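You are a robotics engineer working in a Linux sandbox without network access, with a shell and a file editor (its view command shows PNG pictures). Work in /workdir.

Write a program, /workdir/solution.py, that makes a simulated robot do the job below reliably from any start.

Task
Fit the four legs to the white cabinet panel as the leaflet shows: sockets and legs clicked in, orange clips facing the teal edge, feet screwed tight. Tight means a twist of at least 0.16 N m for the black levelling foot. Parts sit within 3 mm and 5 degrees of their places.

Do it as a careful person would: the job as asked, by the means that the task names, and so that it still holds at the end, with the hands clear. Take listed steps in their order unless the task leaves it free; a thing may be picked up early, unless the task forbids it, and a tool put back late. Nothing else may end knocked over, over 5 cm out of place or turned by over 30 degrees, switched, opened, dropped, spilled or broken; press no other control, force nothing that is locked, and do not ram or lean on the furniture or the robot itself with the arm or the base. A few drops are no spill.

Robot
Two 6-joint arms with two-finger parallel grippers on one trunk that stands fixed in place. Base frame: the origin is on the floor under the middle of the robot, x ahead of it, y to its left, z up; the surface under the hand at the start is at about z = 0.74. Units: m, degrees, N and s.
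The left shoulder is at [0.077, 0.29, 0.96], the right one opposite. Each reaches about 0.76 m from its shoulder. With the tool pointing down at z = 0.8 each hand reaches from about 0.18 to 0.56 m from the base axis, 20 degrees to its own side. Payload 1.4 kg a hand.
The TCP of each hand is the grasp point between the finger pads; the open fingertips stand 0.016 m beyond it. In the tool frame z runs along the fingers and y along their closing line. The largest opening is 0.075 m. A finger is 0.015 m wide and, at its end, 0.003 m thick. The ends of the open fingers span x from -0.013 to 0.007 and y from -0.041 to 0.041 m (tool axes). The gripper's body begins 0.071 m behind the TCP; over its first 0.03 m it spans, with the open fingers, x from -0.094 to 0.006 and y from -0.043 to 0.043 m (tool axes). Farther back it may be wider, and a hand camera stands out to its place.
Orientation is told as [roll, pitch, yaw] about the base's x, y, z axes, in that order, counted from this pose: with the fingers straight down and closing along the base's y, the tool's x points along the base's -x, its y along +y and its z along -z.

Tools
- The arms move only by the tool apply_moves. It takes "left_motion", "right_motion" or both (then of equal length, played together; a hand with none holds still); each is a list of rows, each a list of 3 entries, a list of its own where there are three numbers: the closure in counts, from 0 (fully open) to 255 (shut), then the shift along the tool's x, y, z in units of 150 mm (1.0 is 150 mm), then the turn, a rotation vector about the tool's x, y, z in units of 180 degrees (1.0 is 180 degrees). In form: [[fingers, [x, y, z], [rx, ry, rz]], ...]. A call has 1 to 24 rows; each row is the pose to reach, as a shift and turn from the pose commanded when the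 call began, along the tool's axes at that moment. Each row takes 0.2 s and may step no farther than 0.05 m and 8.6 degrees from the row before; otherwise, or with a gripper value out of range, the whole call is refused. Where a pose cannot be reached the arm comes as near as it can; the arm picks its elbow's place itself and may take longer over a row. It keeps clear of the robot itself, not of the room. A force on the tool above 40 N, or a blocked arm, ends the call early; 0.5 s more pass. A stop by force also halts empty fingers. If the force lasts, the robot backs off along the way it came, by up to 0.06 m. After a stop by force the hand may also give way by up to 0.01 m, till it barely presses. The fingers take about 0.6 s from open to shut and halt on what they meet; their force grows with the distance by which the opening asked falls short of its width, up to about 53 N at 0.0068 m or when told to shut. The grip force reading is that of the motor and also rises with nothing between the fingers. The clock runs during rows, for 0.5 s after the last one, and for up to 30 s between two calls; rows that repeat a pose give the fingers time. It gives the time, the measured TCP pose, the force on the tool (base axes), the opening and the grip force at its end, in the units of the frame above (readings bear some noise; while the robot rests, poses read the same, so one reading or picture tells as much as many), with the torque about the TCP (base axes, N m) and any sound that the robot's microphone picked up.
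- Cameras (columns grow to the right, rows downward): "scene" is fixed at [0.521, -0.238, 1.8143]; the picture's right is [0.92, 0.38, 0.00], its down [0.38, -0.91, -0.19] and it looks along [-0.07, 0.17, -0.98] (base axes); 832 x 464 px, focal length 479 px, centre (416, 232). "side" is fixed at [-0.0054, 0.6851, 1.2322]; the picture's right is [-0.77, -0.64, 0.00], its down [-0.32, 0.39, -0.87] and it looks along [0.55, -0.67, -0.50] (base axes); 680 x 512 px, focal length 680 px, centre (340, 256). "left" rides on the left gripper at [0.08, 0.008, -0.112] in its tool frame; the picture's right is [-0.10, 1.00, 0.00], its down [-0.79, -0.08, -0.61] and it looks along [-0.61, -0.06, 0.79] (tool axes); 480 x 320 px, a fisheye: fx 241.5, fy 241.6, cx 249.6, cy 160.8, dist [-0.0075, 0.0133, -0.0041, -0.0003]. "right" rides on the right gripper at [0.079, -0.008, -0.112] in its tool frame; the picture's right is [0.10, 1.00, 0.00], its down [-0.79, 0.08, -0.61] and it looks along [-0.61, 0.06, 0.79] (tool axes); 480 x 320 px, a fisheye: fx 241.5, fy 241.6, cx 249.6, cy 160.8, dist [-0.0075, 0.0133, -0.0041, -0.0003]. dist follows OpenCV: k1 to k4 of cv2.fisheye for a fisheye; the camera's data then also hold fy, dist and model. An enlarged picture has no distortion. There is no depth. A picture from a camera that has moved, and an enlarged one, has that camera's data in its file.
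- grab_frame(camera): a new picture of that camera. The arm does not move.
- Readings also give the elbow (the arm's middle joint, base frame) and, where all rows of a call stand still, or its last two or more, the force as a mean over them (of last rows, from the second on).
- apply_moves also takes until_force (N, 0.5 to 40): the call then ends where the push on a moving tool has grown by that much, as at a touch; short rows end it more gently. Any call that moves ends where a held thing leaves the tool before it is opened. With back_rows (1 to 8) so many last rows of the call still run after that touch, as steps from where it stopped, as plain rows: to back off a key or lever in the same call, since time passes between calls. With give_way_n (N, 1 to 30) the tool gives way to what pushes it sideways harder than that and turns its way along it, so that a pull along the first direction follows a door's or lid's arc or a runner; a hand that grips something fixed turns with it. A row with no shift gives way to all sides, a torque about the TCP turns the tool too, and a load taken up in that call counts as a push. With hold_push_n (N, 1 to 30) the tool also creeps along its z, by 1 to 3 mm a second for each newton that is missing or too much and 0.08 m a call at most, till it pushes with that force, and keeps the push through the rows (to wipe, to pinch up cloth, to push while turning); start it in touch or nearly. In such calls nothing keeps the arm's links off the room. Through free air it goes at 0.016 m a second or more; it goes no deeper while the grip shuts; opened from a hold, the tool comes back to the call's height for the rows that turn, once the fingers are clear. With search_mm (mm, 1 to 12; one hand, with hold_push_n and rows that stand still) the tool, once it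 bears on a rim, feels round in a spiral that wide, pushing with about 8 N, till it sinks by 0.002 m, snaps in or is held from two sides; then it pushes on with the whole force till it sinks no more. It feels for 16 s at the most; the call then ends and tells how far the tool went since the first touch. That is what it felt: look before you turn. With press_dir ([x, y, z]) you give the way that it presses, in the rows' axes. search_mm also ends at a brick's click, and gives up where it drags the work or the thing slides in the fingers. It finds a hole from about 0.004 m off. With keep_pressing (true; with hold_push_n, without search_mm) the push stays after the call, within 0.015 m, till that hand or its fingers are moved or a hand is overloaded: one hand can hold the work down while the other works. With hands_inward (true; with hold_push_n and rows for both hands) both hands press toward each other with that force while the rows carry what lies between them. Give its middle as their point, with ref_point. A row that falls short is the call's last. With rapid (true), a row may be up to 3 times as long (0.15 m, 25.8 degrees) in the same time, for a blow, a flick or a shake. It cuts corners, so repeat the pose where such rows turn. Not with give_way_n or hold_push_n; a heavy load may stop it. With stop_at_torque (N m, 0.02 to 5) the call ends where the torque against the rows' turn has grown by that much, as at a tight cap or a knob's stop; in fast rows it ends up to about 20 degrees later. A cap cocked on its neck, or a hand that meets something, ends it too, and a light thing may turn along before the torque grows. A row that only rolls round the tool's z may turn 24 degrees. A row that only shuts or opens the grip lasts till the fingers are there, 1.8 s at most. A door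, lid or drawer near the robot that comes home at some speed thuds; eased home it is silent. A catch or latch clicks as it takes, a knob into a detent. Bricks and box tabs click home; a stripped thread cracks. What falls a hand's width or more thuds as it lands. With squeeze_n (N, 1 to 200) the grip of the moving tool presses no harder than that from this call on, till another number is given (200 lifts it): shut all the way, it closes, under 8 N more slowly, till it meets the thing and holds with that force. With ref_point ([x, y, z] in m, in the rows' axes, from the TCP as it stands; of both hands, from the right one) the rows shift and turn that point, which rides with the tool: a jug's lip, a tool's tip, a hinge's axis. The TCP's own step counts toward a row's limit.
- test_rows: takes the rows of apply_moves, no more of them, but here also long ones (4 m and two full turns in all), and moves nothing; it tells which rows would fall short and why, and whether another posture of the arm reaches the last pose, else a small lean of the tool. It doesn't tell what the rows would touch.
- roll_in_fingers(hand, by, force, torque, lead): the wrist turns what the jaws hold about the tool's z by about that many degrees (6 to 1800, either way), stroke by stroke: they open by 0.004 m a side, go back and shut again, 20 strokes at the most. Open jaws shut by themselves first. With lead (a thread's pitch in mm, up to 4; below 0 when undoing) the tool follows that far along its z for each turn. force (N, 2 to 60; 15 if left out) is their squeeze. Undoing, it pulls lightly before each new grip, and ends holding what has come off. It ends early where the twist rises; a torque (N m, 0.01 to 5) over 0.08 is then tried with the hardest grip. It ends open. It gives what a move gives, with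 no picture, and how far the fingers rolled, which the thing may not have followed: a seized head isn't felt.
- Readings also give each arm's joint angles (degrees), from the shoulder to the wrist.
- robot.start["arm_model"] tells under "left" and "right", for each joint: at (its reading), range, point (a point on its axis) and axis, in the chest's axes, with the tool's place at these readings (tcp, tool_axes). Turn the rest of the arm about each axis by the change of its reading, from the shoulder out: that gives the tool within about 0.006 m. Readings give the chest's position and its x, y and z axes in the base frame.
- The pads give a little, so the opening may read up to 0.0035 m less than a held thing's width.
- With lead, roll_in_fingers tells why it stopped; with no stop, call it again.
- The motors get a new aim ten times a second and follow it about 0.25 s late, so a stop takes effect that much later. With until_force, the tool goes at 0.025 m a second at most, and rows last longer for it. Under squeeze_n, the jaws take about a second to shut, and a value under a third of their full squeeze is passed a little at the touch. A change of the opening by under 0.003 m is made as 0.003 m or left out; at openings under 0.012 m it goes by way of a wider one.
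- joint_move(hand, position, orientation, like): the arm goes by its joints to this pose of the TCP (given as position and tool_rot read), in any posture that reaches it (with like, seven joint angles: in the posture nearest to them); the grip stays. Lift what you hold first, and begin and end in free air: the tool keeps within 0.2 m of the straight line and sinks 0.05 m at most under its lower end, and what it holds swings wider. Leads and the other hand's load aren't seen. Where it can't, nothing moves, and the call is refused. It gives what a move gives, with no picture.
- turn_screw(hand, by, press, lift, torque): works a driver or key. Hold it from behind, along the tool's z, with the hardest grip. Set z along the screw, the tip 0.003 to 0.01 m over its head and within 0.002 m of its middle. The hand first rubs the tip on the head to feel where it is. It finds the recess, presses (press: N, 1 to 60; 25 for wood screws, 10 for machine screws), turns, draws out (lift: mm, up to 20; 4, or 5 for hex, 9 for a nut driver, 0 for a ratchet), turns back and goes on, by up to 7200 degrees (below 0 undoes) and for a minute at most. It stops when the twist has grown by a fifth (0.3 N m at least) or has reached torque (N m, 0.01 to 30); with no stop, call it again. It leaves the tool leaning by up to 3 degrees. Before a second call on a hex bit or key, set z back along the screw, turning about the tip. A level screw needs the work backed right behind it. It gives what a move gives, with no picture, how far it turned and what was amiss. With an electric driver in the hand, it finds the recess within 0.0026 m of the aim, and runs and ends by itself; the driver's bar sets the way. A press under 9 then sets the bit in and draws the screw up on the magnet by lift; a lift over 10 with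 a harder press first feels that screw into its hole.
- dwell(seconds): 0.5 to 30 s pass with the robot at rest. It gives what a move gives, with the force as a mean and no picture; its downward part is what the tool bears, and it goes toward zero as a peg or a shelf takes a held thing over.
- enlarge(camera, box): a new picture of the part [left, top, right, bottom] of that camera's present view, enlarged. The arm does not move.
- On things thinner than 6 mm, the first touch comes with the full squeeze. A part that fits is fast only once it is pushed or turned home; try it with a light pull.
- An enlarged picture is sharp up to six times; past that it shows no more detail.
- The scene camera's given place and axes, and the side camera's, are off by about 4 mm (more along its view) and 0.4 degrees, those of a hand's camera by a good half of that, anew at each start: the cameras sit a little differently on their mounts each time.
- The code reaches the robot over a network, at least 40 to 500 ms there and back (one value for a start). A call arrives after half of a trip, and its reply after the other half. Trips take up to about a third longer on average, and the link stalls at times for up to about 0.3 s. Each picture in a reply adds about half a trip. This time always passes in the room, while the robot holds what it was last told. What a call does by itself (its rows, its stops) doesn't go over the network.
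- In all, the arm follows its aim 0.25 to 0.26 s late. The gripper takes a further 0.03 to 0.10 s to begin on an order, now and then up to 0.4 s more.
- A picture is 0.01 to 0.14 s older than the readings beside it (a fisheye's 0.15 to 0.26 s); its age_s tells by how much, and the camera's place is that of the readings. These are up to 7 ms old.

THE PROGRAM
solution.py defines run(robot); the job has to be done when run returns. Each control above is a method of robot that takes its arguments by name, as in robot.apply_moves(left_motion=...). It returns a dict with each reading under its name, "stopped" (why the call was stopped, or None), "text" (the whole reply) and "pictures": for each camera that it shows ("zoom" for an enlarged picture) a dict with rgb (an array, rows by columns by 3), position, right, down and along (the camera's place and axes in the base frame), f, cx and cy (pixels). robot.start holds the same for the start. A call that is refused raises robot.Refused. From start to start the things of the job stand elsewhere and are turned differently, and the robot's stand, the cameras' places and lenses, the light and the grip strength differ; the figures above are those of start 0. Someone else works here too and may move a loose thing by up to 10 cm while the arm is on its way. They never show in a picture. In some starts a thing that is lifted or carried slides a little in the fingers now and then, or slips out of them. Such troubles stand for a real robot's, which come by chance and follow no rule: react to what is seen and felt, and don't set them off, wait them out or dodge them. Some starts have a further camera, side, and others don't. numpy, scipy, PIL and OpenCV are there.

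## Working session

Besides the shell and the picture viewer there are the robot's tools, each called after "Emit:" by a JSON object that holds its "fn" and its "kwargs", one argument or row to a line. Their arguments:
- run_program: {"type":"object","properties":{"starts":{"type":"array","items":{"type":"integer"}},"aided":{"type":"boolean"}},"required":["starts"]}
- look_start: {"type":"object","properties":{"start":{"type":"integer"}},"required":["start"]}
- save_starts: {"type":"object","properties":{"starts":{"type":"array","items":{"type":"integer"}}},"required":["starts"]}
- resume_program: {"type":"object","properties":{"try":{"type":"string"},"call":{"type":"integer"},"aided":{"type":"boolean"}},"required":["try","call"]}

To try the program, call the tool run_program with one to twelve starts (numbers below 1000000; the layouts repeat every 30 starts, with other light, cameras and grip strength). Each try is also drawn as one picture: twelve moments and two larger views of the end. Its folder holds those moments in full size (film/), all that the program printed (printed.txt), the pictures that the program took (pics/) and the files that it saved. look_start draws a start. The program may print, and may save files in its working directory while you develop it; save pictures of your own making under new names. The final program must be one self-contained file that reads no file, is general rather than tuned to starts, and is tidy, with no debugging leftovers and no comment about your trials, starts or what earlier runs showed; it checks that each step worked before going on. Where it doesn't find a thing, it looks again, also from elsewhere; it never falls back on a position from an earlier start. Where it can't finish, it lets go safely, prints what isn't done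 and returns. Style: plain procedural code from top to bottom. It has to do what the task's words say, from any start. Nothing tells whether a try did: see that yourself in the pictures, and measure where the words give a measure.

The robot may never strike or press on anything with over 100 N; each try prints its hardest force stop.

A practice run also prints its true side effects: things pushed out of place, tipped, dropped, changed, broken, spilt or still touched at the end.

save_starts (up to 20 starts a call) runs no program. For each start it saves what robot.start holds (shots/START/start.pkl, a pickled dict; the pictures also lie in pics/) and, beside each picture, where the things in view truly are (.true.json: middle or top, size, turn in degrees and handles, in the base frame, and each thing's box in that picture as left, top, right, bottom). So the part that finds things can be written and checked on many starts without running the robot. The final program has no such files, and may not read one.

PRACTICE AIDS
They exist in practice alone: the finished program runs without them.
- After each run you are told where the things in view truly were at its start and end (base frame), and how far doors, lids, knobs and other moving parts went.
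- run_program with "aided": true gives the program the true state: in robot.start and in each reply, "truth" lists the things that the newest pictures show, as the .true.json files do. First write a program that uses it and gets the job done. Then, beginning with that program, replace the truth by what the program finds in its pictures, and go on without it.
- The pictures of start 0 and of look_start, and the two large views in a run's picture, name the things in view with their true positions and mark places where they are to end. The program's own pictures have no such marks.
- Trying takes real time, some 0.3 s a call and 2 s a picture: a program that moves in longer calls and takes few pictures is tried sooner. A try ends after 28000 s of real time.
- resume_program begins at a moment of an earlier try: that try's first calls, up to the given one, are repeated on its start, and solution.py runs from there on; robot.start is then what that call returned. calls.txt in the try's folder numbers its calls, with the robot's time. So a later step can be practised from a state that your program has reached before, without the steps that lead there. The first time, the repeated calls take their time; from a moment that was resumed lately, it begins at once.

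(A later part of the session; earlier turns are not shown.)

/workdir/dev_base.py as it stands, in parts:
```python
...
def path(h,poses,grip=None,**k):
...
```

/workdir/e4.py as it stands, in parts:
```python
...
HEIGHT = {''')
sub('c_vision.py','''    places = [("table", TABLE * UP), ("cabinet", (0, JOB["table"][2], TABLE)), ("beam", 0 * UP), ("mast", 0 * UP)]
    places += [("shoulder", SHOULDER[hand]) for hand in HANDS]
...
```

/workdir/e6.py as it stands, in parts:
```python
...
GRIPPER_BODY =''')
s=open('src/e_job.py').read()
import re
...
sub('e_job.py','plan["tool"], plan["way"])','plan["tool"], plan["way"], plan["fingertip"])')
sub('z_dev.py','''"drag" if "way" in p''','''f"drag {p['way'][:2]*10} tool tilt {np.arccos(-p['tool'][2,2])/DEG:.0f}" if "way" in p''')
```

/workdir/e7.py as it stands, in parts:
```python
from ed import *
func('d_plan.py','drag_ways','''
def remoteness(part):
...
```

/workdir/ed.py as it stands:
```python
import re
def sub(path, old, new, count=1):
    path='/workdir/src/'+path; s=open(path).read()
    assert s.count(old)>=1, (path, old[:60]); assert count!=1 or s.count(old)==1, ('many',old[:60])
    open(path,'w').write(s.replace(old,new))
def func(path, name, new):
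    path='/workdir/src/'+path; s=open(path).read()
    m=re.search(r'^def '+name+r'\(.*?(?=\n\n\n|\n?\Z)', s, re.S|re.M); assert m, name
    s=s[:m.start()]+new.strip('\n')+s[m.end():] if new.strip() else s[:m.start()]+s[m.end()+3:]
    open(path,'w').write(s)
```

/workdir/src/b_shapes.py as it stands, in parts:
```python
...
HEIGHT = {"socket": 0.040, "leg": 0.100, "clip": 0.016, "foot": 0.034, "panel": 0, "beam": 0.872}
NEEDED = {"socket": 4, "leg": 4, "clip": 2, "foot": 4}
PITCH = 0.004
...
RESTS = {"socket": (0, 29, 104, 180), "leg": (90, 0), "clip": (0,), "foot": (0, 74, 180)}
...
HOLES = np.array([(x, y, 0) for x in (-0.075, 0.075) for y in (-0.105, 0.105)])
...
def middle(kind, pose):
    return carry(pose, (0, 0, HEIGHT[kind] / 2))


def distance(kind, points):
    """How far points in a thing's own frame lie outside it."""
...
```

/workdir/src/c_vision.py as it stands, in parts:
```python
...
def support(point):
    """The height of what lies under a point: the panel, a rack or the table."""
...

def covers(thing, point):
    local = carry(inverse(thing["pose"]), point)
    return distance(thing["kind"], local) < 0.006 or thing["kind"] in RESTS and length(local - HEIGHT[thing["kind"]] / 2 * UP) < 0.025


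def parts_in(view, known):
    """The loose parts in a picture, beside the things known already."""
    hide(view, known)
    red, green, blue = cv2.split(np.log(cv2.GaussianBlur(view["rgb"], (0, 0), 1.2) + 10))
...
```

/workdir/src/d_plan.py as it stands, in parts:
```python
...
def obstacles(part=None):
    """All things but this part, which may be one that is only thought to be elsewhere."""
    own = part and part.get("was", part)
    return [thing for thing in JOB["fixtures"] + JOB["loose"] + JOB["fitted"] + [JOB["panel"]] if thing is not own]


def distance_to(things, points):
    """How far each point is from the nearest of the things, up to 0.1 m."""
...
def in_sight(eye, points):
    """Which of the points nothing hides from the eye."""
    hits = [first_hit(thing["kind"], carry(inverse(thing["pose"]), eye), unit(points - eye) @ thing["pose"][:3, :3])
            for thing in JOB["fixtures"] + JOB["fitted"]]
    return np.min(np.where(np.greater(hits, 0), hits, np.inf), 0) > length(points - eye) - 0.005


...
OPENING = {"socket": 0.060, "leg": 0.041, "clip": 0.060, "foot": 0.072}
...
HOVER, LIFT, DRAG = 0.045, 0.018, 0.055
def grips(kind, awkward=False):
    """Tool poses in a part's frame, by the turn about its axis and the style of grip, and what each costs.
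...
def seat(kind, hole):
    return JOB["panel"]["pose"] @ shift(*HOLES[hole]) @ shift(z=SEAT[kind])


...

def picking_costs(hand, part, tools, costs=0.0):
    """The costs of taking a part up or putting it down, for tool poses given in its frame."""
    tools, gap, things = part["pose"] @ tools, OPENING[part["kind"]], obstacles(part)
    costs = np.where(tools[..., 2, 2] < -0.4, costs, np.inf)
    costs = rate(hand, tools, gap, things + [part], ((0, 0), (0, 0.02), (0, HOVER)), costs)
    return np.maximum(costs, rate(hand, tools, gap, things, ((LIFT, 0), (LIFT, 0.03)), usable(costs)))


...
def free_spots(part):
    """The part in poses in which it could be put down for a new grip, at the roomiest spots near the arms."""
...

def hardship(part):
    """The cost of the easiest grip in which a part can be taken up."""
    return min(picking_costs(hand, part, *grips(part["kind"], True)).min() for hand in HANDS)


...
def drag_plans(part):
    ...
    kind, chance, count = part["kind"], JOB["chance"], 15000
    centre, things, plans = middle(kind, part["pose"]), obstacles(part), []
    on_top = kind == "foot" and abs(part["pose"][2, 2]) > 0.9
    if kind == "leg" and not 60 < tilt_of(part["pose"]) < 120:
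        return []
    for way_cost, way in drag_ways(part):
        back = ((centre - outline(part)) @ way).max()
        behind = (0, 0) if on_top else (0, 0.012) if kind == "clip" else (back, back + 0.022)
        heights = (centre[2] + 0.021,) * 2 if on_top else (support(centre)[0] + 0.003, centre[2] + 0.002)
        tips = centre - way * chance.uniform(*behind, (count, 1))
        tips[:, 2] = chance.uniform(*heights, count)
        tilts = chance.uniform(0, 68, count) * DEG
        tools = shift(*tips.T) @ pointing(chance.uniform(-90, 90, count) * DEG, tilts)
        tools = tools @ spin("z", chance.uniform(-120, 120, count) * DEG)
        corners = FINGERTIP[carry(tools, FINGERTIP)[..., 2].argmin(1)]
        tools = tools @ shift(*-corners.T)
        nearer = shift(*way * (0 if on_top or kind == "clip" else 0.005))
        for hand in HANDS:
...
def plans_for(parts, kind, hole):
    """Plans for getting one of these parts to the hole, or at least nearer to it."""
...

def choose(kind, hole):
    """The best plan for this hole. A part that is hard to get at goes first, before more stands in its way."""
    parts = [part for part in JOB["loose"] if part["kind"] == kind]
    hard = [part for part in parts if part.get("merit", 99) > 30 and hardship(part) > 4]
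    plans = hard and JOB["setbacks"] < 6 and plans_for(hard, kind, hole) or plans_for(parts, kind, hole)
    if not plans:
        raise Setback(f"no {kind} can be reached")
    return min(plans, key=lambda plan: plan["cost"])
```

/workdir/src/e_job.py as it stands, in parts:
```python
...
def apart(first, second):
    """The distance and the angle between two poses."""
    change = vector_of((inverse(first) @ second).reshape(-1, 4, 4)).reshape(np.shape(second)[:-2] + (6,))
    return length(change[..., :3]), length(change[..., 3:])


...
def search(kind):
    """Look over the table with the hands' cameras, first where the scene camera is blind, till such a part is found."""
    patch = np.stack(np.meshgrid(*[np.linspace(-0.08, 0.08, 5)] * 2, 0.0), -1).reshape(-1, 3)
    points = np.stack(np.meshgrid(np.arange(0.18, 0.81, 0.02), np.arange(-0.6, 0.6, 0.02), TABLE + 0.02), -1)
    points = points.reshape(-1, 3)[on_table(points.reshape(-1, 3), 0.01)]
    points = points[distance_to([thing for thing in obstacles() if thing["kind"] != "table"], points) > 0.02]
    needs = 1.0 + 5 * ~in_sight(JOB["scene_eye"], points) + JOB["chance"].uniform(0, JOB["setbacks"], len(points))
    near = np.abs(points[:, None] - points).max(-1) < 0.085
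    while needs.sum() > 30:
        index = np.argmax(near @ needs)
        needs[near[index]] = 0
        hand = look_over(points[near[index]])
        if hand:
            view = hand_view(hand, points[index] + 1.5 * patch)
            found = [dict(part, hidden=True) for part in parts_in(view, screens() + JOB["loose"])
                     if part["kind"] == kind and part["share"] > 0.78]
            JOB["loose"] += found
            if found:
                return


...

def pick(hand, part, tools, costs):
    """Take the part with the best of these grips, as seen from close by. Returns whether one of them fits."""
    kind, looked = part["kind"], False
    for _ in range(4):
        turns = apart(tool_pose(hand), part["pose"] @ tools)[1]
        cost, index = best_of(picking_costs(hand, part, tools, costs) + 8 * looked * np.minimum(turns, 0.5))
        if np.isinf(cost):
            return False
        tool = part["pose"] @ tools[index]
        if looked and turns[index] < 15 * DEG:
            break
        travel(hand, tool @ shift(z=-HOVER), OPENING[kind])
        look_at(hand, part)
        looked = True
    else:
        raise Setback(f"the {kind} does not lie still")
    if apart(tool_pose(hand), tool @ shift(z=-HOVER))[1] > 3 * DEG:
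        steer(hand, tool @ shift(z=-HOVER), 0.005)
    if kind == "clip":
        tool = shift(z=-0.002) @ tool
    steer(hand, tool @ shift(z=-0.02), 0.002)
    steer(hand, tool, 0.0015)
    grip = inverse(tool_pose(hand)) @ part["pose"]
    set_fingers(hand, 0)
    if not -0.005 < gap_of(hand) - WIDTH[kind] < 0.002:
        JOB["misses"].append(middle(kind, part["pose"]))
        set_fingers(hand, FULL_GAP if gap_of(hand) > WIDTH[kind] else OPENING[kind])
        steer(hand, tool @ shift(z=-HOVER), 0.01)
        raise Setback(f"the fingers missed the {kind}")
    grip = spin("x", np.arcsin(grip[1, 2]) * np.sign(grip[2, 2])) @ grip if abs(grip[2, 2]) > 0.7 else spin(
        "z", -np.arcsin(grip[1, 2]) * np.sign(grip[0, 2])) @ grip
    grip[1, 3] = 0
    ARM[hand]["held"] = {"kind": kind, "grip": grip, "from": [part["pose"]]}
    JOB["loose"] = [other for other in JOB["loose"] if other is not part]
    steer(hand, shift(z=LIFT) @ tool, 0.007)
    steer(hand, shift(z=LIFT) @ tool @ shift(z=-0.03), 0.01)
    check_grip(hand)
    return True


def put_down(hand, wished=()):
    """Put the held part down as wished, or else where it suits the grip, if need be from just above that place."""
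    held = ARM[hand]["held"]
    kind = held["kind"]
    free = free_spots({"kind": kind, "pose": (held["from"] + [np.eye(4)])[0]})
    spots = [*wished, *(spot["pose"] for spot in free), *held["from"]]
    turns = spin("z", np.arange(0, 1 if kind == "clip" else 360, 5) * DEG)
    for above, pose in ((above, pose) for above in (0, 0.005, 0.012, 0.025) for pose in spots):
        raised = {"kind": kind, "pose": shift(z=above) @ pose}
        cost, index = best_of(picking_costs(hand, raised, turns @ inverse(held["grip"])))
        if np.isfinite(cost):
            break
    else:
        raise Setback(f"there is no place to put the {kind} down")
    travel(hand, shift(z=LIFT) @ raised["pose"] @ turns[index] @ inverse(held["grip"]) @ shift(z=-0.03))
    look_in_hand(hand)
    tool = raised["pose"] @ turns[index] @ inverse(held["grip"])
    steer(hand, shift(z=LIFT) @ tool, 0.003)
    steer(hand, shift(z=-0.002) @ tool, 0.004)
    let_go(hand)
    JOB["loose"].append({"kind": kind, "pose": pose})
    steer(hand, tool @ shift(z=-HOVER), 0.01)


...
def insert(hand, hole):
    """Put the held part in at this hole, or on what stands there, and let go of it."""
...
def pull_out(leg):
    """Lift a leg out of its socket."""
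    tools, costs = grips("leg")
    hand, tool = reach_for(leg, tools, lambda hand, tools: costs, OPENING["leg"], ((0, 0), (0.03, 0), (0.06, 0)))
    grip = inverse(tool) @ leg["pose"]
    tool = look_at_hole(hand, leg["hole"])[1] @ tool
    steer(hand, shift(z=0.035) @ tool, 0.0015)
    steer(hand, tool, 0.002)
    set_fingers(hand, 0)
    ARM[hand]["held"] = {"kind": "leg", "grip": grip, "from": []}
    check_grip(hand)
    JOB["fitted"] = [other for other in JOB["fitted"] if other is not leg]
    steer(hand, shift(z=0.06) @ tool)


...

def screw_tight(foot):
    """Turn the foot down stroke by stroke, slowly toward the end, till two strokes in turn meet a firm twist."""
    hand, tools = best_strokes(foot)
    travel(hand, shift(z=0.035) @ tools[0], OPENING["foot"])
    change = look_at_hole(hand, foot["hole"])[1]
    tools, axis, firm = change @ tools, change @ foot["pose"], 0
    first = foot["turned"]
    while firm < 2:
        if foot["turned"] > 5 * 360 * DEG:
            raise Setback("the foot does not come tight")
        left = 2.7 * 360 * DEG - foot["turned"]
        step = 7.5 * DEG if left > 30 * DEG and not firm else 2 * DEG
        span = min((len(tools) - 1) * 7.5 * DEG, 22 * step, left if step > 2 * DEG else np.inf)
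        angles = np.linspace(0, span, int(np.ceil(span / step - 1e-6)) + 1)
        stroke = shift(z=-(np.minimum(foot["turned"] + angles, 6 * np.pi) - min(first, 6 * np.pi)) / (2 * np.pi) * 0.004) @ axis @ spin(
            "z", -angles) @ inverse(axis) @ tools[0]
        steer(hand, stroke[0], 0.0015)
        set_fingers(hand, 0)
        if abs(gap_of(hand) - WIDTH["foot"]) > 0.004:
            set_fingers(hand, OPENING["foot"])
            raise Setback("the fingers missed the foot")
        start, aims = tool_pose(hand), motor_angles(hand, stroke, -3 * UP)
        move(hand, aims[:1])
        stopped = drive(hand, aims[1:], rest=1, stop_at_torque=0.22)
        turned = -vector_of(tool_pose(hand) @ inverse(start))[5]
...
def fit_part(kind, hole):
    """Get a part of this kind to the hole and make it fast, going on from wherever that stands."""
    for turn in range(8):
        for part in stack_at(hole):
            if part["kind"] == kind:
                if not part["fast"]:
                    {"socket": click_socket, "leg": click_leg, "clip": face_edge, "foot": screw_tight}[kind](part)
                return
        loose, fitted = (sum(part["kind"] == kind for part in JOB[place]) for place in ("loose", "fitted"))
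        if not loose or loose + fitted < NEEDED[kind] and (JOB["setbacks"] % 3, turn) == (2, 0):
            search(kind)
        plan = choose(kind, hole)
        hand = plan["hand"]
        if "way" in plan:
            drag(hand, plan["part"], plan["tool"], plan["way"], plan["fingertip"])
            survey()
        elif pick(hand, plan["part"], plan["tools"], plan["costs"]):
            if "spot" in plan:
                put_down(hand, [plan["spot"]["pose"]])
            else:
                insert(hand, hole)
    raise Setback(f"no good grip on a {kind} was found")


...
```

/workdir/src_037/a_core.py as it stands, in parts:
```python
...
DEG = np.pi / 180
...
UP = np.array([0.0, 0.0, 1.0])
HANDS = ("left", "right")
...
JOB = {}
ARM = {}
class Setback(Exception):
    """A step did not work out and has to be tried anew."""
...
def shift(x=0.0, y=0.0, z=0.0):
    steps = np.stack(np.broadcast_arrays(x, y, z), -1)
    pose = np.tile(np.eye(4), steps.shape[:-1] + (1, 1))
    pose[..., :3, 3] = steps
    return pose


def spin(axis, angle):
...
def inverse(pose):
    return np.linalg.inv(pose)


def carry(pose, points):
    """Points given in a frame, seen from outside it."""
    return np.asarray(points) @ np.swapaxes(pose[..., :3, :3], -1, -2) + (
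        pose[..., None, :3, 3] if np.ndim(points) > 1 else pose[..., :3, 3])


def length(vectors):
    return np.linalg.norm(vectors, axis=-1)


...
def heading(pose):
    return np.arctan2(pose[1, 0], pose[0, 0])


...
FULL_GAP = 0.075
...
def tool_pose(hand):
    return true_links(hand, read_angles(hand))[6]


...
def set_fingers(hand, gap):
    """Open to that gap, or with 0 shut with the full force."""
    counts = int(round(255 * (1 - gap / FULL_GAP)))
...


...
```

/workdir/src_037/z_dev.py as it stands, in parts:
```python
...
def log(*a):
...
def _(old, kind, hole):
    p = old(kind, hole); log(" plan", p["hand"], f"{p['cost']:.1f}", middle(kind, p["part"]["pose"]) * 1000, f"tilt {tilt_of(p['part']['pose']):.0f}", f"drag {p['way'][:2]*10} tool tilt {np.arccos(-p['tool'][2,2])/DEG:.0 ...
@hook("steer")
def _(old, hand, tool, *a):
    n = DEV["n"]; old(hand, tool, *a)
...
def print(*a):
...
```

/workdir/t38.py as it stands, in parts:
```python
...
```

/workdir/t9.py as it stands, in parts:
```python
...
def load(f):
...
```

```bash
cd /workdir && python - <<'E'
from ed import *
sub('d_plan.py','''        heights = (centre[2] + 0.021,) * 2 if on_top else (support(centre)[0] + 0.003, centre[2] + 0.002)
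''','''        highest = centre[2] + (0.021 if on_top else 0.008 if kind == "leg" else 0.002)
        heights = (highest if on_top else support(centre)[0] + 0.003, highest)
''')
E
cat >> t38.py <<'E'
print([(t['kind'],t['pose'][:3,3],round(heading(t['pose'])/DEG)) for t in JOB['fixtures']], [(p['kind'],middle(p['kind'],p['pose'])[:2]) for p in JOB['loose'] if p['pose'][0,3]>0.6])
E
time python t38.py | grep -v ways
```

```text
bare 0 s_0201 [0.733 0.001 0.755] [-0.027  1.    -0.009]
   right 22.1 [0.733 0.001] drag [-0.027  1.   ] tilt 61
   left 26.1 [0.732 0.056] drag [-1.    -0.027] tilt 63
   left 10.5 [0.677 0.054] stage [0.54 0.17]
bare 0 s_0226 [0.738 0.058 0.756] [0.116 0.993 0.011]
   right 25.3 [0.738 0.058] drag [0.116 0.993] tilt 63
   left 22.1 [0.744 0.112] drag [0.116 0.993] tilt 58
   left 20.3 [0.75  0.167] drag [-0.993  0.116] tilt 63
   left 10.5 [0.696 0.173] stage [0.56 0.17]
bare 1 s_0201 [0.733 0.001 0.755] [-0.027  1.    -0.009]
   right 21.6 [0.733 0.001] drag [-0.027  1.   ] tilt 52
   right 22.0 [0.732 0.056] drag [-0.027  1.   ] tilt 61
   left 20.4 [0.73  0.111] drag [-1.    -0.027] tilt 61
   left 9.1 [0.675 0.109] stage [0.54 0.17]
bare 1 s_0226 [0.738 0.058 0.756] [0.116 0.993 0.011]
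   left 22.3 [0.738 0.058] drag [0.116 0.993] tilt 62
   left 21.3 [0.744 0.112] drag [0.116 0.993] tilt 55
   left 20.8 [0.75  0.167] drag [0.116 0.993] tilt 57
   left 20.1 [0.757 0.222] drag [-0.993  0.116] tilt 63
[('rack', array([ 0.585, -0.295,  0.756]), 88), ('rack', array([0.535, 0.12 , 0.756]), 84), ('leaflet', array([ 0.794, -0.018,  0.74 ]), -6), ('beam', array([0., 0., 0.]), 0), ('mast', array([0., 0., 0.]), 0), ('shoulder', array([0.06, 0.3 , 0.96]), 0), ('shoulder', array([ 0.06, -0.3 ,  0.96]), 0), ('table', array([0.  , 0.  , 0.74]), 0), ('cabinet', array([ 0.   , -0.476,  0.74 ]), 0)] [('clip', array([0.655, 0.234])), ('clip', array([ 0.772, -0.407])), ('leg', array([0.702, 0.228])), ('leg', array([ 0.717, -0.297])), ('leg', array([ 0.68 , -0.433]))]
real	0m23.586s
user	0m24.543s
sys	0m0.502s
```

```bash
cd /workdir && python - <<'E'
from offl import *
L=pickle.load(open('v/layouts.pkl','rb'))
out=[]
for k in range(30):
    lf=[t for t in L[k]['fixtures'] if t['kind']=='leaflet'][0]
    for p in L[k]['loose']:
        l=carry(inverse(lf['pose']),middle(p['kind'],p['pose']))
        if l[2]<0.02: out.append((round(abs(l[1]),3),k,p['kind'],round(l[2],3)))
print(sorted(out)[:8])
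S=pickle.load(open('runs/037_start127/state_0517.pkl','rb')); lf=[t for t in S['JOB']['fixtures'] if t['kind']=='leaflet'][0]
print(carry(inverse(lf['pose']),np.array([[0.663,0.221,0.79],[0.643,0.22,0.756]])))
E
python - <<'E'
import sys; sys.path.insert(0,'/workdir')
from ed import *
func('c_vision.py','covers','''
def covers(thing, point):
    """Whether a point lies in a thing, or among the props behind the leaflet."""
    kind, local = thing["kind"], carry(inverse(thing["pose"]), point)
    if kind == "leaflet":
        return local[2] < 0.006 and abs(local[1]) < 0.215
    return distance(kind, local) < 0.006 or kind in RESTS and length(local - HEIGHT[kind] / 2 * UP) < 0.025
''')
sub('d_plan.py','''def picking_costs(hand, part, tools, costs=0.0):
    """The costs of taking a part up or putting it down, for tool poses given in its frame."""
    tools, gap, things = part["pose"] @ tools, OPENING[part["kind"]], obstacles(part)
''','''def picking_costs(hand, part, tools, costs=0.0, more_things=()):
    """The costs of taking a part up or putting it down, for tool poses given in its frame."""
    tools, gap, things = part["pose"] @ tools, OPENING[part["kind"]], [*obstacles(part), *more_things]
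''')
func('d_plan.py','hardship','''
def hardship(part, more_things=()):
    """The cost of the easiest grip in which a part can be taken up."""
    return min(picking_costs(hand, part, *grips(part["kind"], True), more_things).min() for hand in HANDS)
''')
func('d_plan.py','choose','''
def choose(kind, hole):
    """The best plan for this hole, or None. The part that would be the hardest to get at later on goes first."""
    parts = [part for part in JOB["loose"] if part["kind"] == kind]
    later = [{"kind": kind, "pose": seat(kind, other)} for other in range(len(HOLES))]
    ranks = [(hardship(part, later), part) for part in parts if part.get("merit", 99) > 30 and JOB["setbacks"] < 6]
    for group in [[part] for rank, part in sorted(ranks, key=lambda entry: -entry[0]) if rank > 5] + [parts]:
        plans = plans_for(group, kind, hole)
        if plans:
            return min(plans, key=lambda plan: plan["cost"])
    return None
''')
sub('e_job.py','''        loose, fitted = (sum(part["kind"] == kind for part in JOB[place]) for place in ("loose", "fitted"))
        if not loose or loose + fitted < NEEDED[kind] and (JOB["setbacks"] % 3, turn) == (2, 0):
            search(kind)
        plan = choose(kind, hole)
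        hand = plan["hand"]
''','''        loose, fitted = (sum(part["kind"] == kind for part in JOB[place]) for place in ("loose", "fitted"))
        time_to_look = turn == 0 and JOB["setbacks"] % 3 == (2 if fitted else 0)
        if not loose or time_to_look and loose + fitted < NEEDED[kind]:
            search(kind)
        plan = choose(kind, hole)
        if not plan:
            for part in JOB["loose"]:
                part["hidden"] = part.get("hidden") and part["kind"] != kind
            raise Setback(f"no {kind} can be reached")
        hand = plan["hand"]
''')
sub('e_job.py','''np.arange(0.18, 0.81, 0.02)''','''np.arange(0.15, 0.81, 0.02)''')
sub('e_job.py','''    needs = 1.0 + 5 * ~in_sight(JOB["scene_eye"], points) + JOB["chance"].uniform(0, JOB["setbacks"], len(points))
''','''    blind = ~in_sight(JOB["scene_eye"], points - (0.02, 0, 0)) | ~in_sight(JOB["scene_eye"], points + (0.02, 0, 0))
    needs = 1.0 + 5 * blind + JOB["chance"].uniform(0, JOB["setbacks"], len(points))
''')
sub('e_job.py','''    points = points[distance_to([thing for thing in obstacles() if thing["kind"] != "table"], points) > 0.02]
''','''    points = points[[not any(covers(thing, point) for thing in obstacles()) for point in points]]
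''')
# a pick that is held up counts as a miss
sub('e_job.py','''    if apart(tool_pose(hand), tool @ shift(z=-HOVER))[1] > 3 * DEG:
        steer''','''    JOB["misses"].append(middle(kind, part["pose"]))
    if apart(tool_pose(hand), tool @ shift(z=-HOVER))[1] > 3 * DEG:
        steer''')
sub('e_job.py','''        JOB["misses"].append(middle(kind, part["pose"]))
        set_fingers(hand, FULL_GAP''','''        set_fingers(hand, FULL_GAP''')
sub('e_job.py','''    grip = spin("x", np.arcsin(grip[1, 2]) * np.sign(grip[2, 2])) @ grip if abs(grip[2, 2]) > 0.7 else spin(
        "z", -np.arcsin(grip[1, 2]) * np.sign(grip[0, 2])) @ grip
    grip[1, 3] = 0
    ARM[hand]["held"] = {"kind": kind, "grip": grip, "from": [part["pose"]]}
''','''    JOB["misses"].pop()
    ARM[hand]["held"] = {"kind": kind, "grip": squared_up(grip), "from": part["pose"]}
''')
sub('e_job.py','''def pick(hand, part, tools, costs):''','''def squared_up(grip):
    """A part's pose in the tool frame once the closing fingers have laid its axis midway between them."""
    x, y, z = grip[:3, 2]
    grip = (spin("x", np.arcsin(y) * np.sign(z)) if abs(z) > 0.7 else spin("z", -np.arcsin(y) * np.sign(x))) @ grip
    return shift(y=-grip[1, 3]) @ grip


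def pick(hand, part, tools, costs):''')
sub('e_job.py','''    free = free_spots({"kind": kind, "pose": (held["from"] + [np.eye(4)])[0]})
    spots = [*wished, *(spot["pose"] for spot in free), *held["from"]]
''','''    spots = [*wished, *(spot["pose"] for spot in free_spots({"kind": kind, "pose": held["from"]}))]
    if not any(covers(thing, held["from"][:3, 3]) for thing in JOB["fitted"]):
        spots.append(held["from"])
''')
sub('e_job.py','''"grip": grip, "from": []}''','''"grip": grip, "from": leg["pose"]}''')
sub('e_job.py','''        stroke = shift(z=-(np.minimum(foot["turned"] + angles, 6 * np.pi) - min(first, 6 * np.pi)) / (2 * np.pi) * 0.004) @ axis @ spin(
            "z", -angles) @ inverse(axis) @ tools[0]
''','''        sinking = shift(z=first - travel_down(foot["turned"] + angles))
        stroke = sinking @ axis @ spin("z", -angles) @ inverse(axis) @ tools[0]
''')
sub('e_job.py','''    first = foot["turned"]
''','''    first = travel_down(foot["turned"])
''')
sub('e_job.py','''def screw_tight(foot):''','''def travel_down(angle):
    """How far a foot goes down its thread, which is three turns long, when it is turned by that much."""
    return PITCH * np.minimum(angle / (2 * np.pi), 3)


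def screw_tight(foot):''')
sub('z_dev.py','''    p = old(kind, hole); log(" plan"''','''    p = old(kind, hole)
    if not p: return p
    log(" plan"''')
E
grep -n "covers(" src/*.py; awk 'length>120{print FILENAME": "FNR": "length}' src/[a-y]*.py
```

```text
[(np.float64(0.258), 18, 'clip', np.float64(0.009)), (np.float64(0.259), 16, 'clip', np.float64(0.015)), (np.float64(0.261), 25, 'clip', np.float64(0.017)), (np.float64(0.268), 0, 'clip', np.float64(-0.07)), (np.float64(0.268), 29, 'leg', np.float64(-0.069)), (np.float64(0.281), 20, 'clip', np.float64(-0.008)), (np.float64(0.285), 28, 'foot', np.float64(-0.053)), (np.float64(0.286), 17, 'socket', np.float64(0.017))]
[[ 0.0806  0.2141 -0.0395]
 [ 0.0412  0.2117 -0.0393]]
src/c_vision.py:225:def covers(thing, point):
src/c_vision.py:251:            if any(covers(part, point) for part in found):
src/c_vision.py:256:            is_new = on_table(point, -0.02) and not any(covers(other, point) for other in found + known)
src/e_job.py:314:    points = points[[not any(covers(thing, point) for thing in obstacles()) for point in points]]
src/e_job.py:383:    if not any(covers(thing, held["from"][:3, 3]) for thing in JOB["fitted"]):
src/d_plan.py: 28: 126
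src/d_plan.py: 49: 121
src/d_plan.py: 169: 121
src/d_plan.py: 277: 124
src/d_plan.py: 310: 121
src/e_job.py: 286: 122
src/e_job.py: 525: 125
src/e_job.py: 547: 122
src/e_job.py: 637: 125
src/e_job.py: 749: 124
```

```bash
cd /workdir && wc -l src/*.py && cat mk.sh && cat src/a_core.py src/b_shapes.py
```

```text
   323 src/a_core.py
   120 src/b_shapes.py
   384 src/c_vision.py
   377 src/d_plan.py
   783 src/e_job.py
   169 src/z_dev.py
  2156 total
#!/bin/bash
# mk.sh [python lines]: dev build;  mk.sh final: plain build
cd /workdir
if [ "$1" = final ]; then cat src/[a-y]_*.py > solution.py; else cat src/[a-z]_*.py > solution.py; echo "$1" >> solution.py; fi
python -c "import ast;ast.parse(open('solution.py').read())" && wc -l solution.py
"""Fit four legs to the cabinet panel: sockets, legs, clips, feet.

Poses are 4 x 4 matrices in the base frame; lengths are in m and angles in rad.
"""
import cv2
import numpy as np
from scipy.optimize import least_squares
from scipy.spatial.transform import Rotation

DEG = np.pi / 180
TABLE, TABLE_WIDTH = 0.74, 0.794
UP = np.array([0.0, 0.0, 1.0])
HANDS = ("left", "right")

# What the program knows at present; run() fills these in.
JOB = {}
ARM = {}


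class Setback(Exception):
    """A step did not work out and has to be tried anew."""


# ---------------------------------------------------------------- poses

def shift(x=0.0, y=0.0, z=0.0):
    steps = np.stack(np.broadcast_arrays(x, y, z), -1)
    pose = np.tile(np.eye(4), steps.shape[:-1] + (1, 1))
    pose[..., :3, 3] = steps
    return pose


def spin(axis, angle):
    i, j = {"x": (1, 2), "y": (2, 0), "z": (0, 1)}[axis]
    pose = np.tile(np.eye(4), np.shape(angle) + (1, 1))
    pose[..., i, i] = pose[..., j, j] = np.cos(angle)
    pose[..., j, i] = np.sin(angle)
    pose[..., i, j] = -np.sin(angle)
    return pose


def pose_of(vector):
    """The pose for a shift and a rotation vector."""
    pose = shift(*vector[:3])
    pose[:3, :3] = Rotation.from_rotvec(vector[3:]).as_matrix()
    return pose


def vector_of(pose):
    return np.concatenate([pose[..., :3, 3], Rotation.from_matrix(pose[..., :3, :3]).as_rotvec()], -1)


def inverse(pose):
    return np.linalg.inv(pose)


def carry(pose, points):
    """Points given in a frame, seen from outside it."""
    return np.asarray(points) @ np.swapaxes(pose[..., :3, :3], -1, -2) + (
        pose[..., None, :3, 3] if np.ndim(points) > 1 else pose[..., :3, 3])


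def length(vectors):
    return np.linalg.norm(vectors, axis=-1)


def unit(vectors):
    return vectors / np.maximum(length(vectors), 1e-12)[..., None]


def wrap(angle):
    return (angle + np.pi) % (2 * np.pi) - np.pi


def heading(pose):
    return np.arctan2(pose[1, 0], pose[0, 0])


def pointing(azimuth, tilt):
    """Fingers down, then swung toward the azimuth by tilt, which lowers the hand's camera."""
    return spin("z", azimuth) @ spin("y", np.pi - tilt)


# ---------------------------------------------------------------- the arms

SHOULDER = {"left": np.array([0.06, 0.3, 0.96]), "right": np.array([0.06, -0.3, 0.96])}
SHOULDER_LINK, UPPER_ARM, FOREARM, WRIST_LINK, ELBOW_BEND = 0.02, 0.264, 0.2523, 0.074, 13.76 * DEG
TOOL = shift(0.044, 0, 0.1663)
JOINT_AXES = (2, 1, 1, 1, 0, 2)
JOINT_LOW = np.array([-140, -84, 24, -85, -85, -115]) * DEG
JOINT_HIGH = np.array([140, 114, 171, 85, 85, 115]) * DEG
LINK_MASS = np.array([1.47, 0.98, 0.47, 0.4, 0.7])
STIFFNESS = np.array([80.0, 80.0, 80.0, 10.0, 10.0, 10.0])
SAG = np.array([0.03, 0.03, 0.1, 0.28, 0.25, 0.2]) * DEG
FRICTION = np.array([0.12, 0.38, 0.3, 0.28, 0.2, 0.17]) * DEG
# Spread of an arm's errors: joint zeros, sag, place of the shoulder, place of the camera.
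ERROR_SPREAD = np.concatenate([
    np.array([1, 1, 1, 4, 2, 4]) * DEG, np.array([0.001, 0.02, 0.04, 0.08, 0.08, 0.001]) * DEG,
    [0.015, 0.01, 0.01, 0.5 * DEG, DEG, 0.01 * DEG], [0.002, 0.002, 0.004], [0.25 * DEG] * 3])
FULL_GAP = 0.075


def links(hand, q):
    """The frames of the six joints and of the tool."""
    q = np.moveaxis(q, -1, 0)
    steps = [shift(*SHOULDER[hand]) @ spin("z", q[0]), shift(SHOULDER_LINK) @ spin("y", q[1]),
             shift(z=UPPER_ARM) @ spin("y", q[2] - ELBOW_BEND), shift(z=FOREARM) @ spin("y", q[3] + ELBOW_BEND),
             shift(z=WRIST_LINK) @ spin("x", q[4]), spin("z", q[5]), TOOL]
    frames = [steps[0]]
    for step in steps[1:]:
        frames.append(frames[-1] @ step)
    return np.stack(frames, -3)


def joints(hand, tool):
    """Joint angles for tool poses; out of reach, the elbow comes out straight and so beyond its range."""
    x, y, z = np.moveaxis((tool @ inverse(TOOL))[..., :3, 3] - SHOULDER[hand], -1, 0)
    pan = np.arctan2(y, x)
    turned = spin("z", -pan) @ tool
    pitch = np.arctan2(turned[..., 0, 2], turned[..., 2, 2]) % (2 * np.pi)
    wrist = spin("y", -pitch) @ turned
    out, up = np.hypot(x, y) - SHOULDER_LINK - WRIST_LINK * np.sin(pitch), z - WRIST_LINK * np.cos(pitch)
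    elbow = np.arccos(np.clip((out**2 + up**2 - UPPER_ARM**2 - FOREARM**2) / (2 * UPPER_ARM * FOREARM), -1, 1))
    lift = np.arctan2(out, up) - np.arctan2(FOREARM * np.sin(elbow), UPPER_ARM + FOREARM * np.cos(elbow))
    return np.stack([pan, lift, elbow + ELBOW_BEND, pitch - lift - elbow - ELBOW_BEND,
                     np.arctan2(-wrist[..., 1, 2], wrist[..., 2, 2]),
                     np.arctan2(-wrist[..., 0, 1], wrist[..., 0, 0])], -1)


def slack(q):
    """How far the joints are from the ends of their ranges."""
    return np.minimum(q - JOINT_LOW, JOINT_HIGH - q).min(-1)


def torques(frames, point, force):
    """Joint torques from a force at a point."""
    axes = np.stack([frames[..., j, :3, axis] for j, axis in enumerate(JOINT_AXES)], -2)
    return (axes * np.cross(point[..., None, :] - frames[..., :6, :3, 3], force)).sum(-1)


def sag(hand, q, errors):
    frames = links(hand, q)
    at, tool = frames[..., :3, 3], frames[..., 5, :, :]
    middles = [(at[..., k, :] + at[..., k + 1, :]) / 2 for k in (1, 2, 3)]
    middles += [carry(tool, (0, 0, 0.02)), carry(tool, (0.012, 0, 0.08))]
    load = sum(torques(frames, middle, -9.81 * mass * UP) * (np.arange(6) <= k + 1)
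               for k, (middle, mass) in enumerate(zip(middles, LINK_MASS)))
    return load * (SAG + errors[6:12])


def mount(hand, errors):
    return shift(*SHOULDER[hand]) @ pose_of(errors[12:18]) @ shift(*-SHOULDER[hand])


def true_links(hand, q, errors=None):
    """Where the arm truly is when its motors read q."""
    errors = ARM[hand]["errors"] if errors is None else errors
    return mount(hand, errors) @ links(hand, q + errors[:6] + sag(hand, q, errors))


def motor_angles(hand, tool, force=None, point=(0, 0, 0)):
    """What to tell the motors so that the tool truly gets there and presses with that force at that point of it.

    For a pose out of reach, all angles lie far beyond their ranges.
    """
    errors = ARM[hand]["errors"]
    q = joints(hand, inverse(mount(hand, errors)) @ tool)
    aim = q - errors[:6] - sag(hand, q, errors)
    if force is not None:
        frames = links(hand, q)
        aim += torques(frames, carry(frames[..., 6, :, :], point), force) * (1 / STIFFNESS + SAG)
    return np.where(q[..., 2:3] > ELBOW_BEND + 1e-6, aim, -np.pi)


# ---------------------------------------------------------------- talking to the robot

def ask(control, **arguments):
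    """Call the robot and keep its latest readings and what it heard."""
    reply = getattr(JOB["robot"], control)(**arguments)
    if "left_position" in reply:
        JOB["readings"] = reply
    JOB["snaps"] += "snap" in str(reply.get("heard", ""))
    return reply


def reading(hand, name):
    return np.array(JOB["readings"][f"{hand}_{name}"])


def read_pose(hand):
    pose = shift(*reading(hand, "position"))
    pose[:3, :3] = Rotation.from_euler("xyz", reading(hand, "tool_rot"), degrees=True).as_matrix()
    return pose @ pointing(0, 0)


def read_angles(hand):
    return joints(hand, read_pose(hand))


def tool_pose(hand):
    return true_links(hand, read_angles(hand))[6]


def small_steps(hand, waypoints, pace):
    """Joint angles, one set a row, along straight lines in joint space through the waypoints."""
    rows, last = [], ARM[hand]["aim"]
    for q in waypoints:
        poses = links(hand, np.linspace(last, q, 13))[:, 6]
        moves = vector_of(inverse(poses[:-1]) @ poses[1:])
        count = 12 * max(length(moves[:, :3]).max() / 0.047, length(moves[:, 3:]).max() / (8.2 * DEG)) / pace
        rows += list(np.linspace(last, q, max(int(np.ceil(count)), 1) + 1)[1:])
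        last = q
    return rows


def drive(hand, waypoints, pace=1.0, rest=0, **options):
    """Move through the waypoints (motor angles). Returns why the arm stopped early, or None."""
    arm = ARM[hand]
    if slack(np.array(waypoints)).min() < -30 * DEG:
        raise Setback(f"the {hand} arm does not reach there")
    todo = small_steps(hand, np.clip(waypoints, JOINT_LOW, JOINT_HIGH), pace)
    todo += todo[-1:] * rest
    while todo:
        moves = vector_of(inverse(links(hand, arm["aim"])[6]) @ links(hand, np.array(todo[:24]))[:, 6])
        count = int(np.argmax(np.append(length(moves[:, 3:]) > 170 * DEG, True)))
        rows = [[arm["fingers"], (move[:3] / 0.15).tolist(), (move[3:] / np.pi).tolist()] for move in moves[:count]]
        reply = ask("apply_moves", **{hand + "_motion": rows}, **options)
        trouble = reply["stopped"] or next((key for key in reply if "out of reach" in key), None)
        if trouble:
            # The aim that rows count from is now unknown, so set it anew.
            joint_move(hand, np.clip(read_angles(hand), JOINT_LOW + DEG / 4, JOINT_HIGH - DEG / 4))
            return trouble
        arm["aim"], todo = todo[count - 1], todo[count:]
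    return None


def move(hand, waypoints, pace=1.0, rest=0):
    trouble = drive(hand, waypoints, pace, rest)
    if trouble:
        raise Setback(f"the {hand} arm stopped: {trouble}")


def set_fingers(hand, gap):
    """Open to that gap, or with 0 shut with the full force."""
    counts = int(round(255 * (1 - gap / FULL_GAP)))
    if counts != ARM[hand]["fingers"]:
        ARM[hand]["fingers"] = counts
        drive(hand, [ARM[hand]["aim"]], rest=3)


def gap_of(hand):
    return float(reading(hand, "finger_gap"))


def joint_move(hand, q):
    pose = links(hand, q)[6]
    angles = Rotation.from_matrix((pose @ pointing(0, 0))[:3, :3]).as_euler("xyz", degrees=True)
    reply = ask("joint_move", hand=hand, position=pose[:3, 3].tolist(), orientation=angles.tolist())
    ARM[hand]["aim"] = read_angles(hand) if reply["stopped"] else q


# ---------------------------------------------------------------- pictures

def camera_pose(picture):
    pose = shift(*picture["position"])
    pose[:3, :3] = np.array([picture["right"], picture["down"], picture["along"]]).T
    return pose


def view_of(picture, pose):
    return {"rgb": np.asarray(picture["rgb"], np.float32), "pose": pose, "f": picture["f"],
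            "centre": np.array([picture["cx"], picture["cy"]]), "hidden": []}


def project(view, points):
    seen = carry(inverse(view["pose"]), points)
    return seen[..., :2] / np.maximum(seen[..., 2:], 1e-3) * view["f"] + view["centre"]


def sample(image, pixels):
    """Image values at pixel positions of shape (rows, columns, 2)."""
    pixels = (pixels - 0.5).astype(np.float32)
    return cv2.remap(image, pixels[..., 0], pixels[..., 1], cv2.INTER_LINEAR, borderMode=cv2.BORDER_REPLICATE)


def within(view, pixels, margin=2):
    return ((pixels > margin) & (pixels < np.array(view["rgb"].shape[1::-1]) - margin)).all(-1)


def scene_view(box=None):
    if box is None:
        picture = ask("grab_frame", camera="scene")["pictures"]["scene"]
    else:
        picture = ask("enlarge", camera="scene", box=[int(round(edge)) for edge in box])["pictures"]["zoom"]
    return view_of(picture, shift(z=JOB["scene_lift"]) @ camera_pose(picture))


def fisheye_pixels(hand, tool, points):
    lens = ARM[hand]["lens"]
    seen = carry(inverse(tool @ ARM[hand]["camera"]), points)
    return unit(seen[..., :2]) * np.arctan2(length(seen[..., :2]), seen[..., 2])[..., None] * lens[0] + lens[1:]


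def hand_view(hand, points, margin=8):
    """An enlarged picture from the hand's camera that takes in these points, taken with the arm at rest."""
    arm = ARM[hand]
    for _ in range(4):
        tool = tool_pose(hand)
        pixels = fisheye_pixels(hand, tool, points)
        low = np.clip(pixels.min(0) - margin, (70, 0), (350, 240))
        high = np.clip(pixels.max(0) + margin, low + 80, (430, 320))
        picture = ask("enlarge", camera=hand, box=[int(edge) for edge in (*low, *high)])["pictures"]["zoom"]
        on_camera = inverse(read_pose(hand) @ arm["camera"]) @ camera_pose(picture)
        if length(on_camera[:3, 3]) < 0.003:
            break
        ask("dwell", seconds=1.0)
    view = view_of(picture, tool @ arm["camera"] @ pose_of(arm["errors"][18:]) @ on_camera)
    view["on_camera"] = on_camera
    for side in (-1, 1):
        finger = [(x, side * (gap_of(hand) / 2 + y), z) for x, z, thick in FINGER for y in (-0.002, thick + 0.002)]
        view["hidden"].append(project(view, carry(tool, finger)))
    view["hidden"].append(project(view, carry(tool, box_corners(GRIPPER_BODY))))
    return view


# ---------------------------------------------------------------- shapes

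# Tubes round the z axis: inner radius, outer radius, bottom, top. Boxes: two opposite corners.
TUBES = {
    "socket": [(0, 0.0073, 0, 0.012), (0, 0.0275, 0.012, 0.016), (0.0175, 0.0217, 0.016, 0.040)],
    "leg": [(0, 0.016, 0, 0.064), (0, 0.0155, 0.064, 0.100)],
    "clip": [(0.0168, 0.022, 0, 0.016)],
    "foot": [(0.0168, 0.021, 0, 0.024), (0, 0.0278, 0.024, 0.034)],
    "shoulder": [(0, 0.06, -0.1, 0.065)],
    "mast": [(0, 0.06, 0.8, 1.8)],
}
BOXES = {
    "clip": [((0.021, -0.006, 0, 0.036, 0.006, 0.016)), ((0.036, -0.022, 0, 0.040, 0.022, 0.016))],
    "panel": [(-0.12, -0.15, -0.018, 0.126, 0.15, 0)],
    "rack": [(-0.032, -0.078, -0.016, 0.032, 0.078, 0)],
    "leaflet": [(0, -0.21, -0.02, 0.3, 0.21, 0)],
    "beam": [(-0.08, -0.43, 0.80, 0.165, 0.43, 0.872)],
    "table": [(-2, -2, -1, 2, 2, 0)],
    "cabinet": [(0.1, -1, -0.5, 1.2, -0.015, 0.185)],
}
BODY = [{"kind": "beam", "pose": np.eye(4)}, {"kind": "mast", "pose": np.eye(4)}] + [
    {"kind": "shoulder", "pose": shift(*SHOULDER[hand])} for hand in HANDS]
HEIGHT = {"socket": 0.040, "leg": 0.100, "clip": 0.016, "foot": 0.034, "panel": 0, "beam": 0.872}
NEEDED = {"socket": 4, "leg": 4, "clip": 2, "foot": 4}
PITCH = 0.004
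# The tilts at which a part can come to rest.
RESTS = {"socket": (0, 29, 104, 180), "leg": (90, 0), "clip": (0,), "foot": (0, 74, 180)}
# The panel's frame lies in the middle of its white top, with x toward the teal edge.
PANEL_TOP = TABLE + 0.018
HOLES = np.array([(x, y, 0) for x in (-0.075, 0.075) for y in (-0.105, 0.105)])
# Corners of a finger in the tool frame: x, z and its thickness there.
FINGER = ((0.008, 0.018, 0.003), (-0.009, 0.018, 0.003), (0.008, -0.072, 0.024), (-0.094, -0.052, 0.024))
FINGERTIP = np.array([(x, y, 0.016) for x in (-0.008, 0.007) for y in (-0.003, 0.003)])
GRIPPER_BODY = (-0.1, -0.06, -0.105, 0.012, 0.06, -0.069)


def circle(radius, z, count):
    angles = np.arange(count) * 2 * np.pi / count
    return np.stack([radius * np.cos(angles), radius * np.sin(angles), np.full(count, z)], -1)


def box_corners(box):
    return np.array([(box[i], box[j], box[k]) for i in (0, 3) for j in (1, 4) for k in (2, 5)])


def hull_points(kind, count=12):
    """Points that span a thing."""
    rings = [circle(outer, z, count) for _, outer, *ends in TUBES.get(kind, []) for z in ends]
    return np.concatenate(rings + [box_corners(box) for box in BOXES.get(kind, [])])


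def outline(thing):
    return carry(thing["pose"], hull_points(thing["kind"]))


def middle(kind, pose):
    return carry(pose, (0, 0, HEIGHT[kind] / 2))


def distance(kind, points):
    """How far points in a thing's own frame lie outside it."""
    radius, z = np.hypot(points[..., 0], points[..., 1]), points[..., 2]
    excesses = [np.stack([np.maximum(radius - outer, (inner or -1) - radius), np.maximum(low - z, z - high)], -1)
                for inner, outer, low, high in TUBES.get(kind, [])]
    excesses += [np.maximum(np.array(box[:3]) - points, points - box[3:]) for box in BOXES.get(kind, [])]
    return np.min([length(np.maximum(excess, 0)) + np.minimum(excess.max(-1), 0) for excess in excesses], 0)


def first_hit(kind, eye, rays):
    """How far unit rays from the eye go till they meet a thing, in its own frame."""
    rays = np.where(np.abs(rays) < 1e-9, 1e-9, rays)
    flat = (rays[:, :2] ** 2).sum(1)
    nearest = -rays[:, :2] @ eye[:2] / flat
    passing = eye[:2] @ eye[:2] - nearest**2 * flat
    hits = []
    for inner, outer, low, high in TUBES.get(kind, []):
        bore, body = (np.sqrt(np.maximum(radius**2 - passing, 0) / flat) for radius in (inner, outer - 5e-5))
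        ends = (np.array([[low + 5e-5], [high - 5e-5]]) - eye[2]) / rays[:, 2]
        enter, leave = np.maximum(ends.min(0), nearest - body), np.minimum(ends.max(0), nearest + body)
        enter = np.where(np.abs(enter - nearest) < bore, nearest + bore, enter)
        hits.append(np.where(enter < leave, enter, np.inf))
    for box in BOXES.get(kind, []):
        ends = (np.reshape(box, (2, 1, 3)) + [[[5e-5]], [[-5e-5]]] - eye) / rays
        enter, leave = ends.min(0).max(1), ends.max(0).min(1)
        hits.append(np.where(enter < leave, enter, np.inf))
    return np.min(hits, 0)


def lines(ends, spacing):
    """Points and directions along straight edges."""
    points, ways = [], []
    for start, end in np.array(ends, float).reshape(-1, 2, 3):
        count = max(int(length(end - start) / spacing), 1)
        points.append(start + (end - start) * (np.arange(count)[:, None] + 0.5) / count)
        ways.append(np.tile(unit(end - start), (count, 1)))
    return points, ways


def edges(kind, eye, spacing):
    """Points and directions along a thing's sharp edges and, as seen from the eye, its round sides."""
    if kind == "panel":
        corners = [(-0.12, -0.15, 0), (0.12, -0.15, 0), (0.12, 0.15, 0), (-0.12, 0.15, 0)]
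        points, ways = lines([(corners[k - 1], corners[k]) for k in range(4)], spacing)
        ring = circle(0.0077, 0, 20)
        return points + [hole + ring for hole in HOLES], ways + [unit(np.cross(ring, UP))] * 4
    ends, rings = [], []
    for inner, outer, low, high in TUBES.get(kind, []):
        rings += [circle(radius, z, int(2 * np.pi * radius / spacing))
                  for radius in (inner, outer) for z in (low, high)
                  if radius and not any(other[1] > outer and z in other[2:] for other in TUBES[kind])]
        for side in (-1, 1):
            angle = np.arctan2(eye[1], eye[0]) + side * np.arccos(outer / max(length(eye[:2]), outer))
            ends += [(outer * np.cos(angle), outer * np.sin(angle), z) for z in (low, high)]
    for box in BOXES.get(kind, []):
        corners = box_corners(box)
        ends += [corners[n] for k in range(8) for bit in (1, 2, 4) if not k & bit for n in (k, k + bit)]
    points, ways = lines(ends, spacing)
    return points + rings, ways + [unit(np.cross(UP, ring)) for ring in rings]
```

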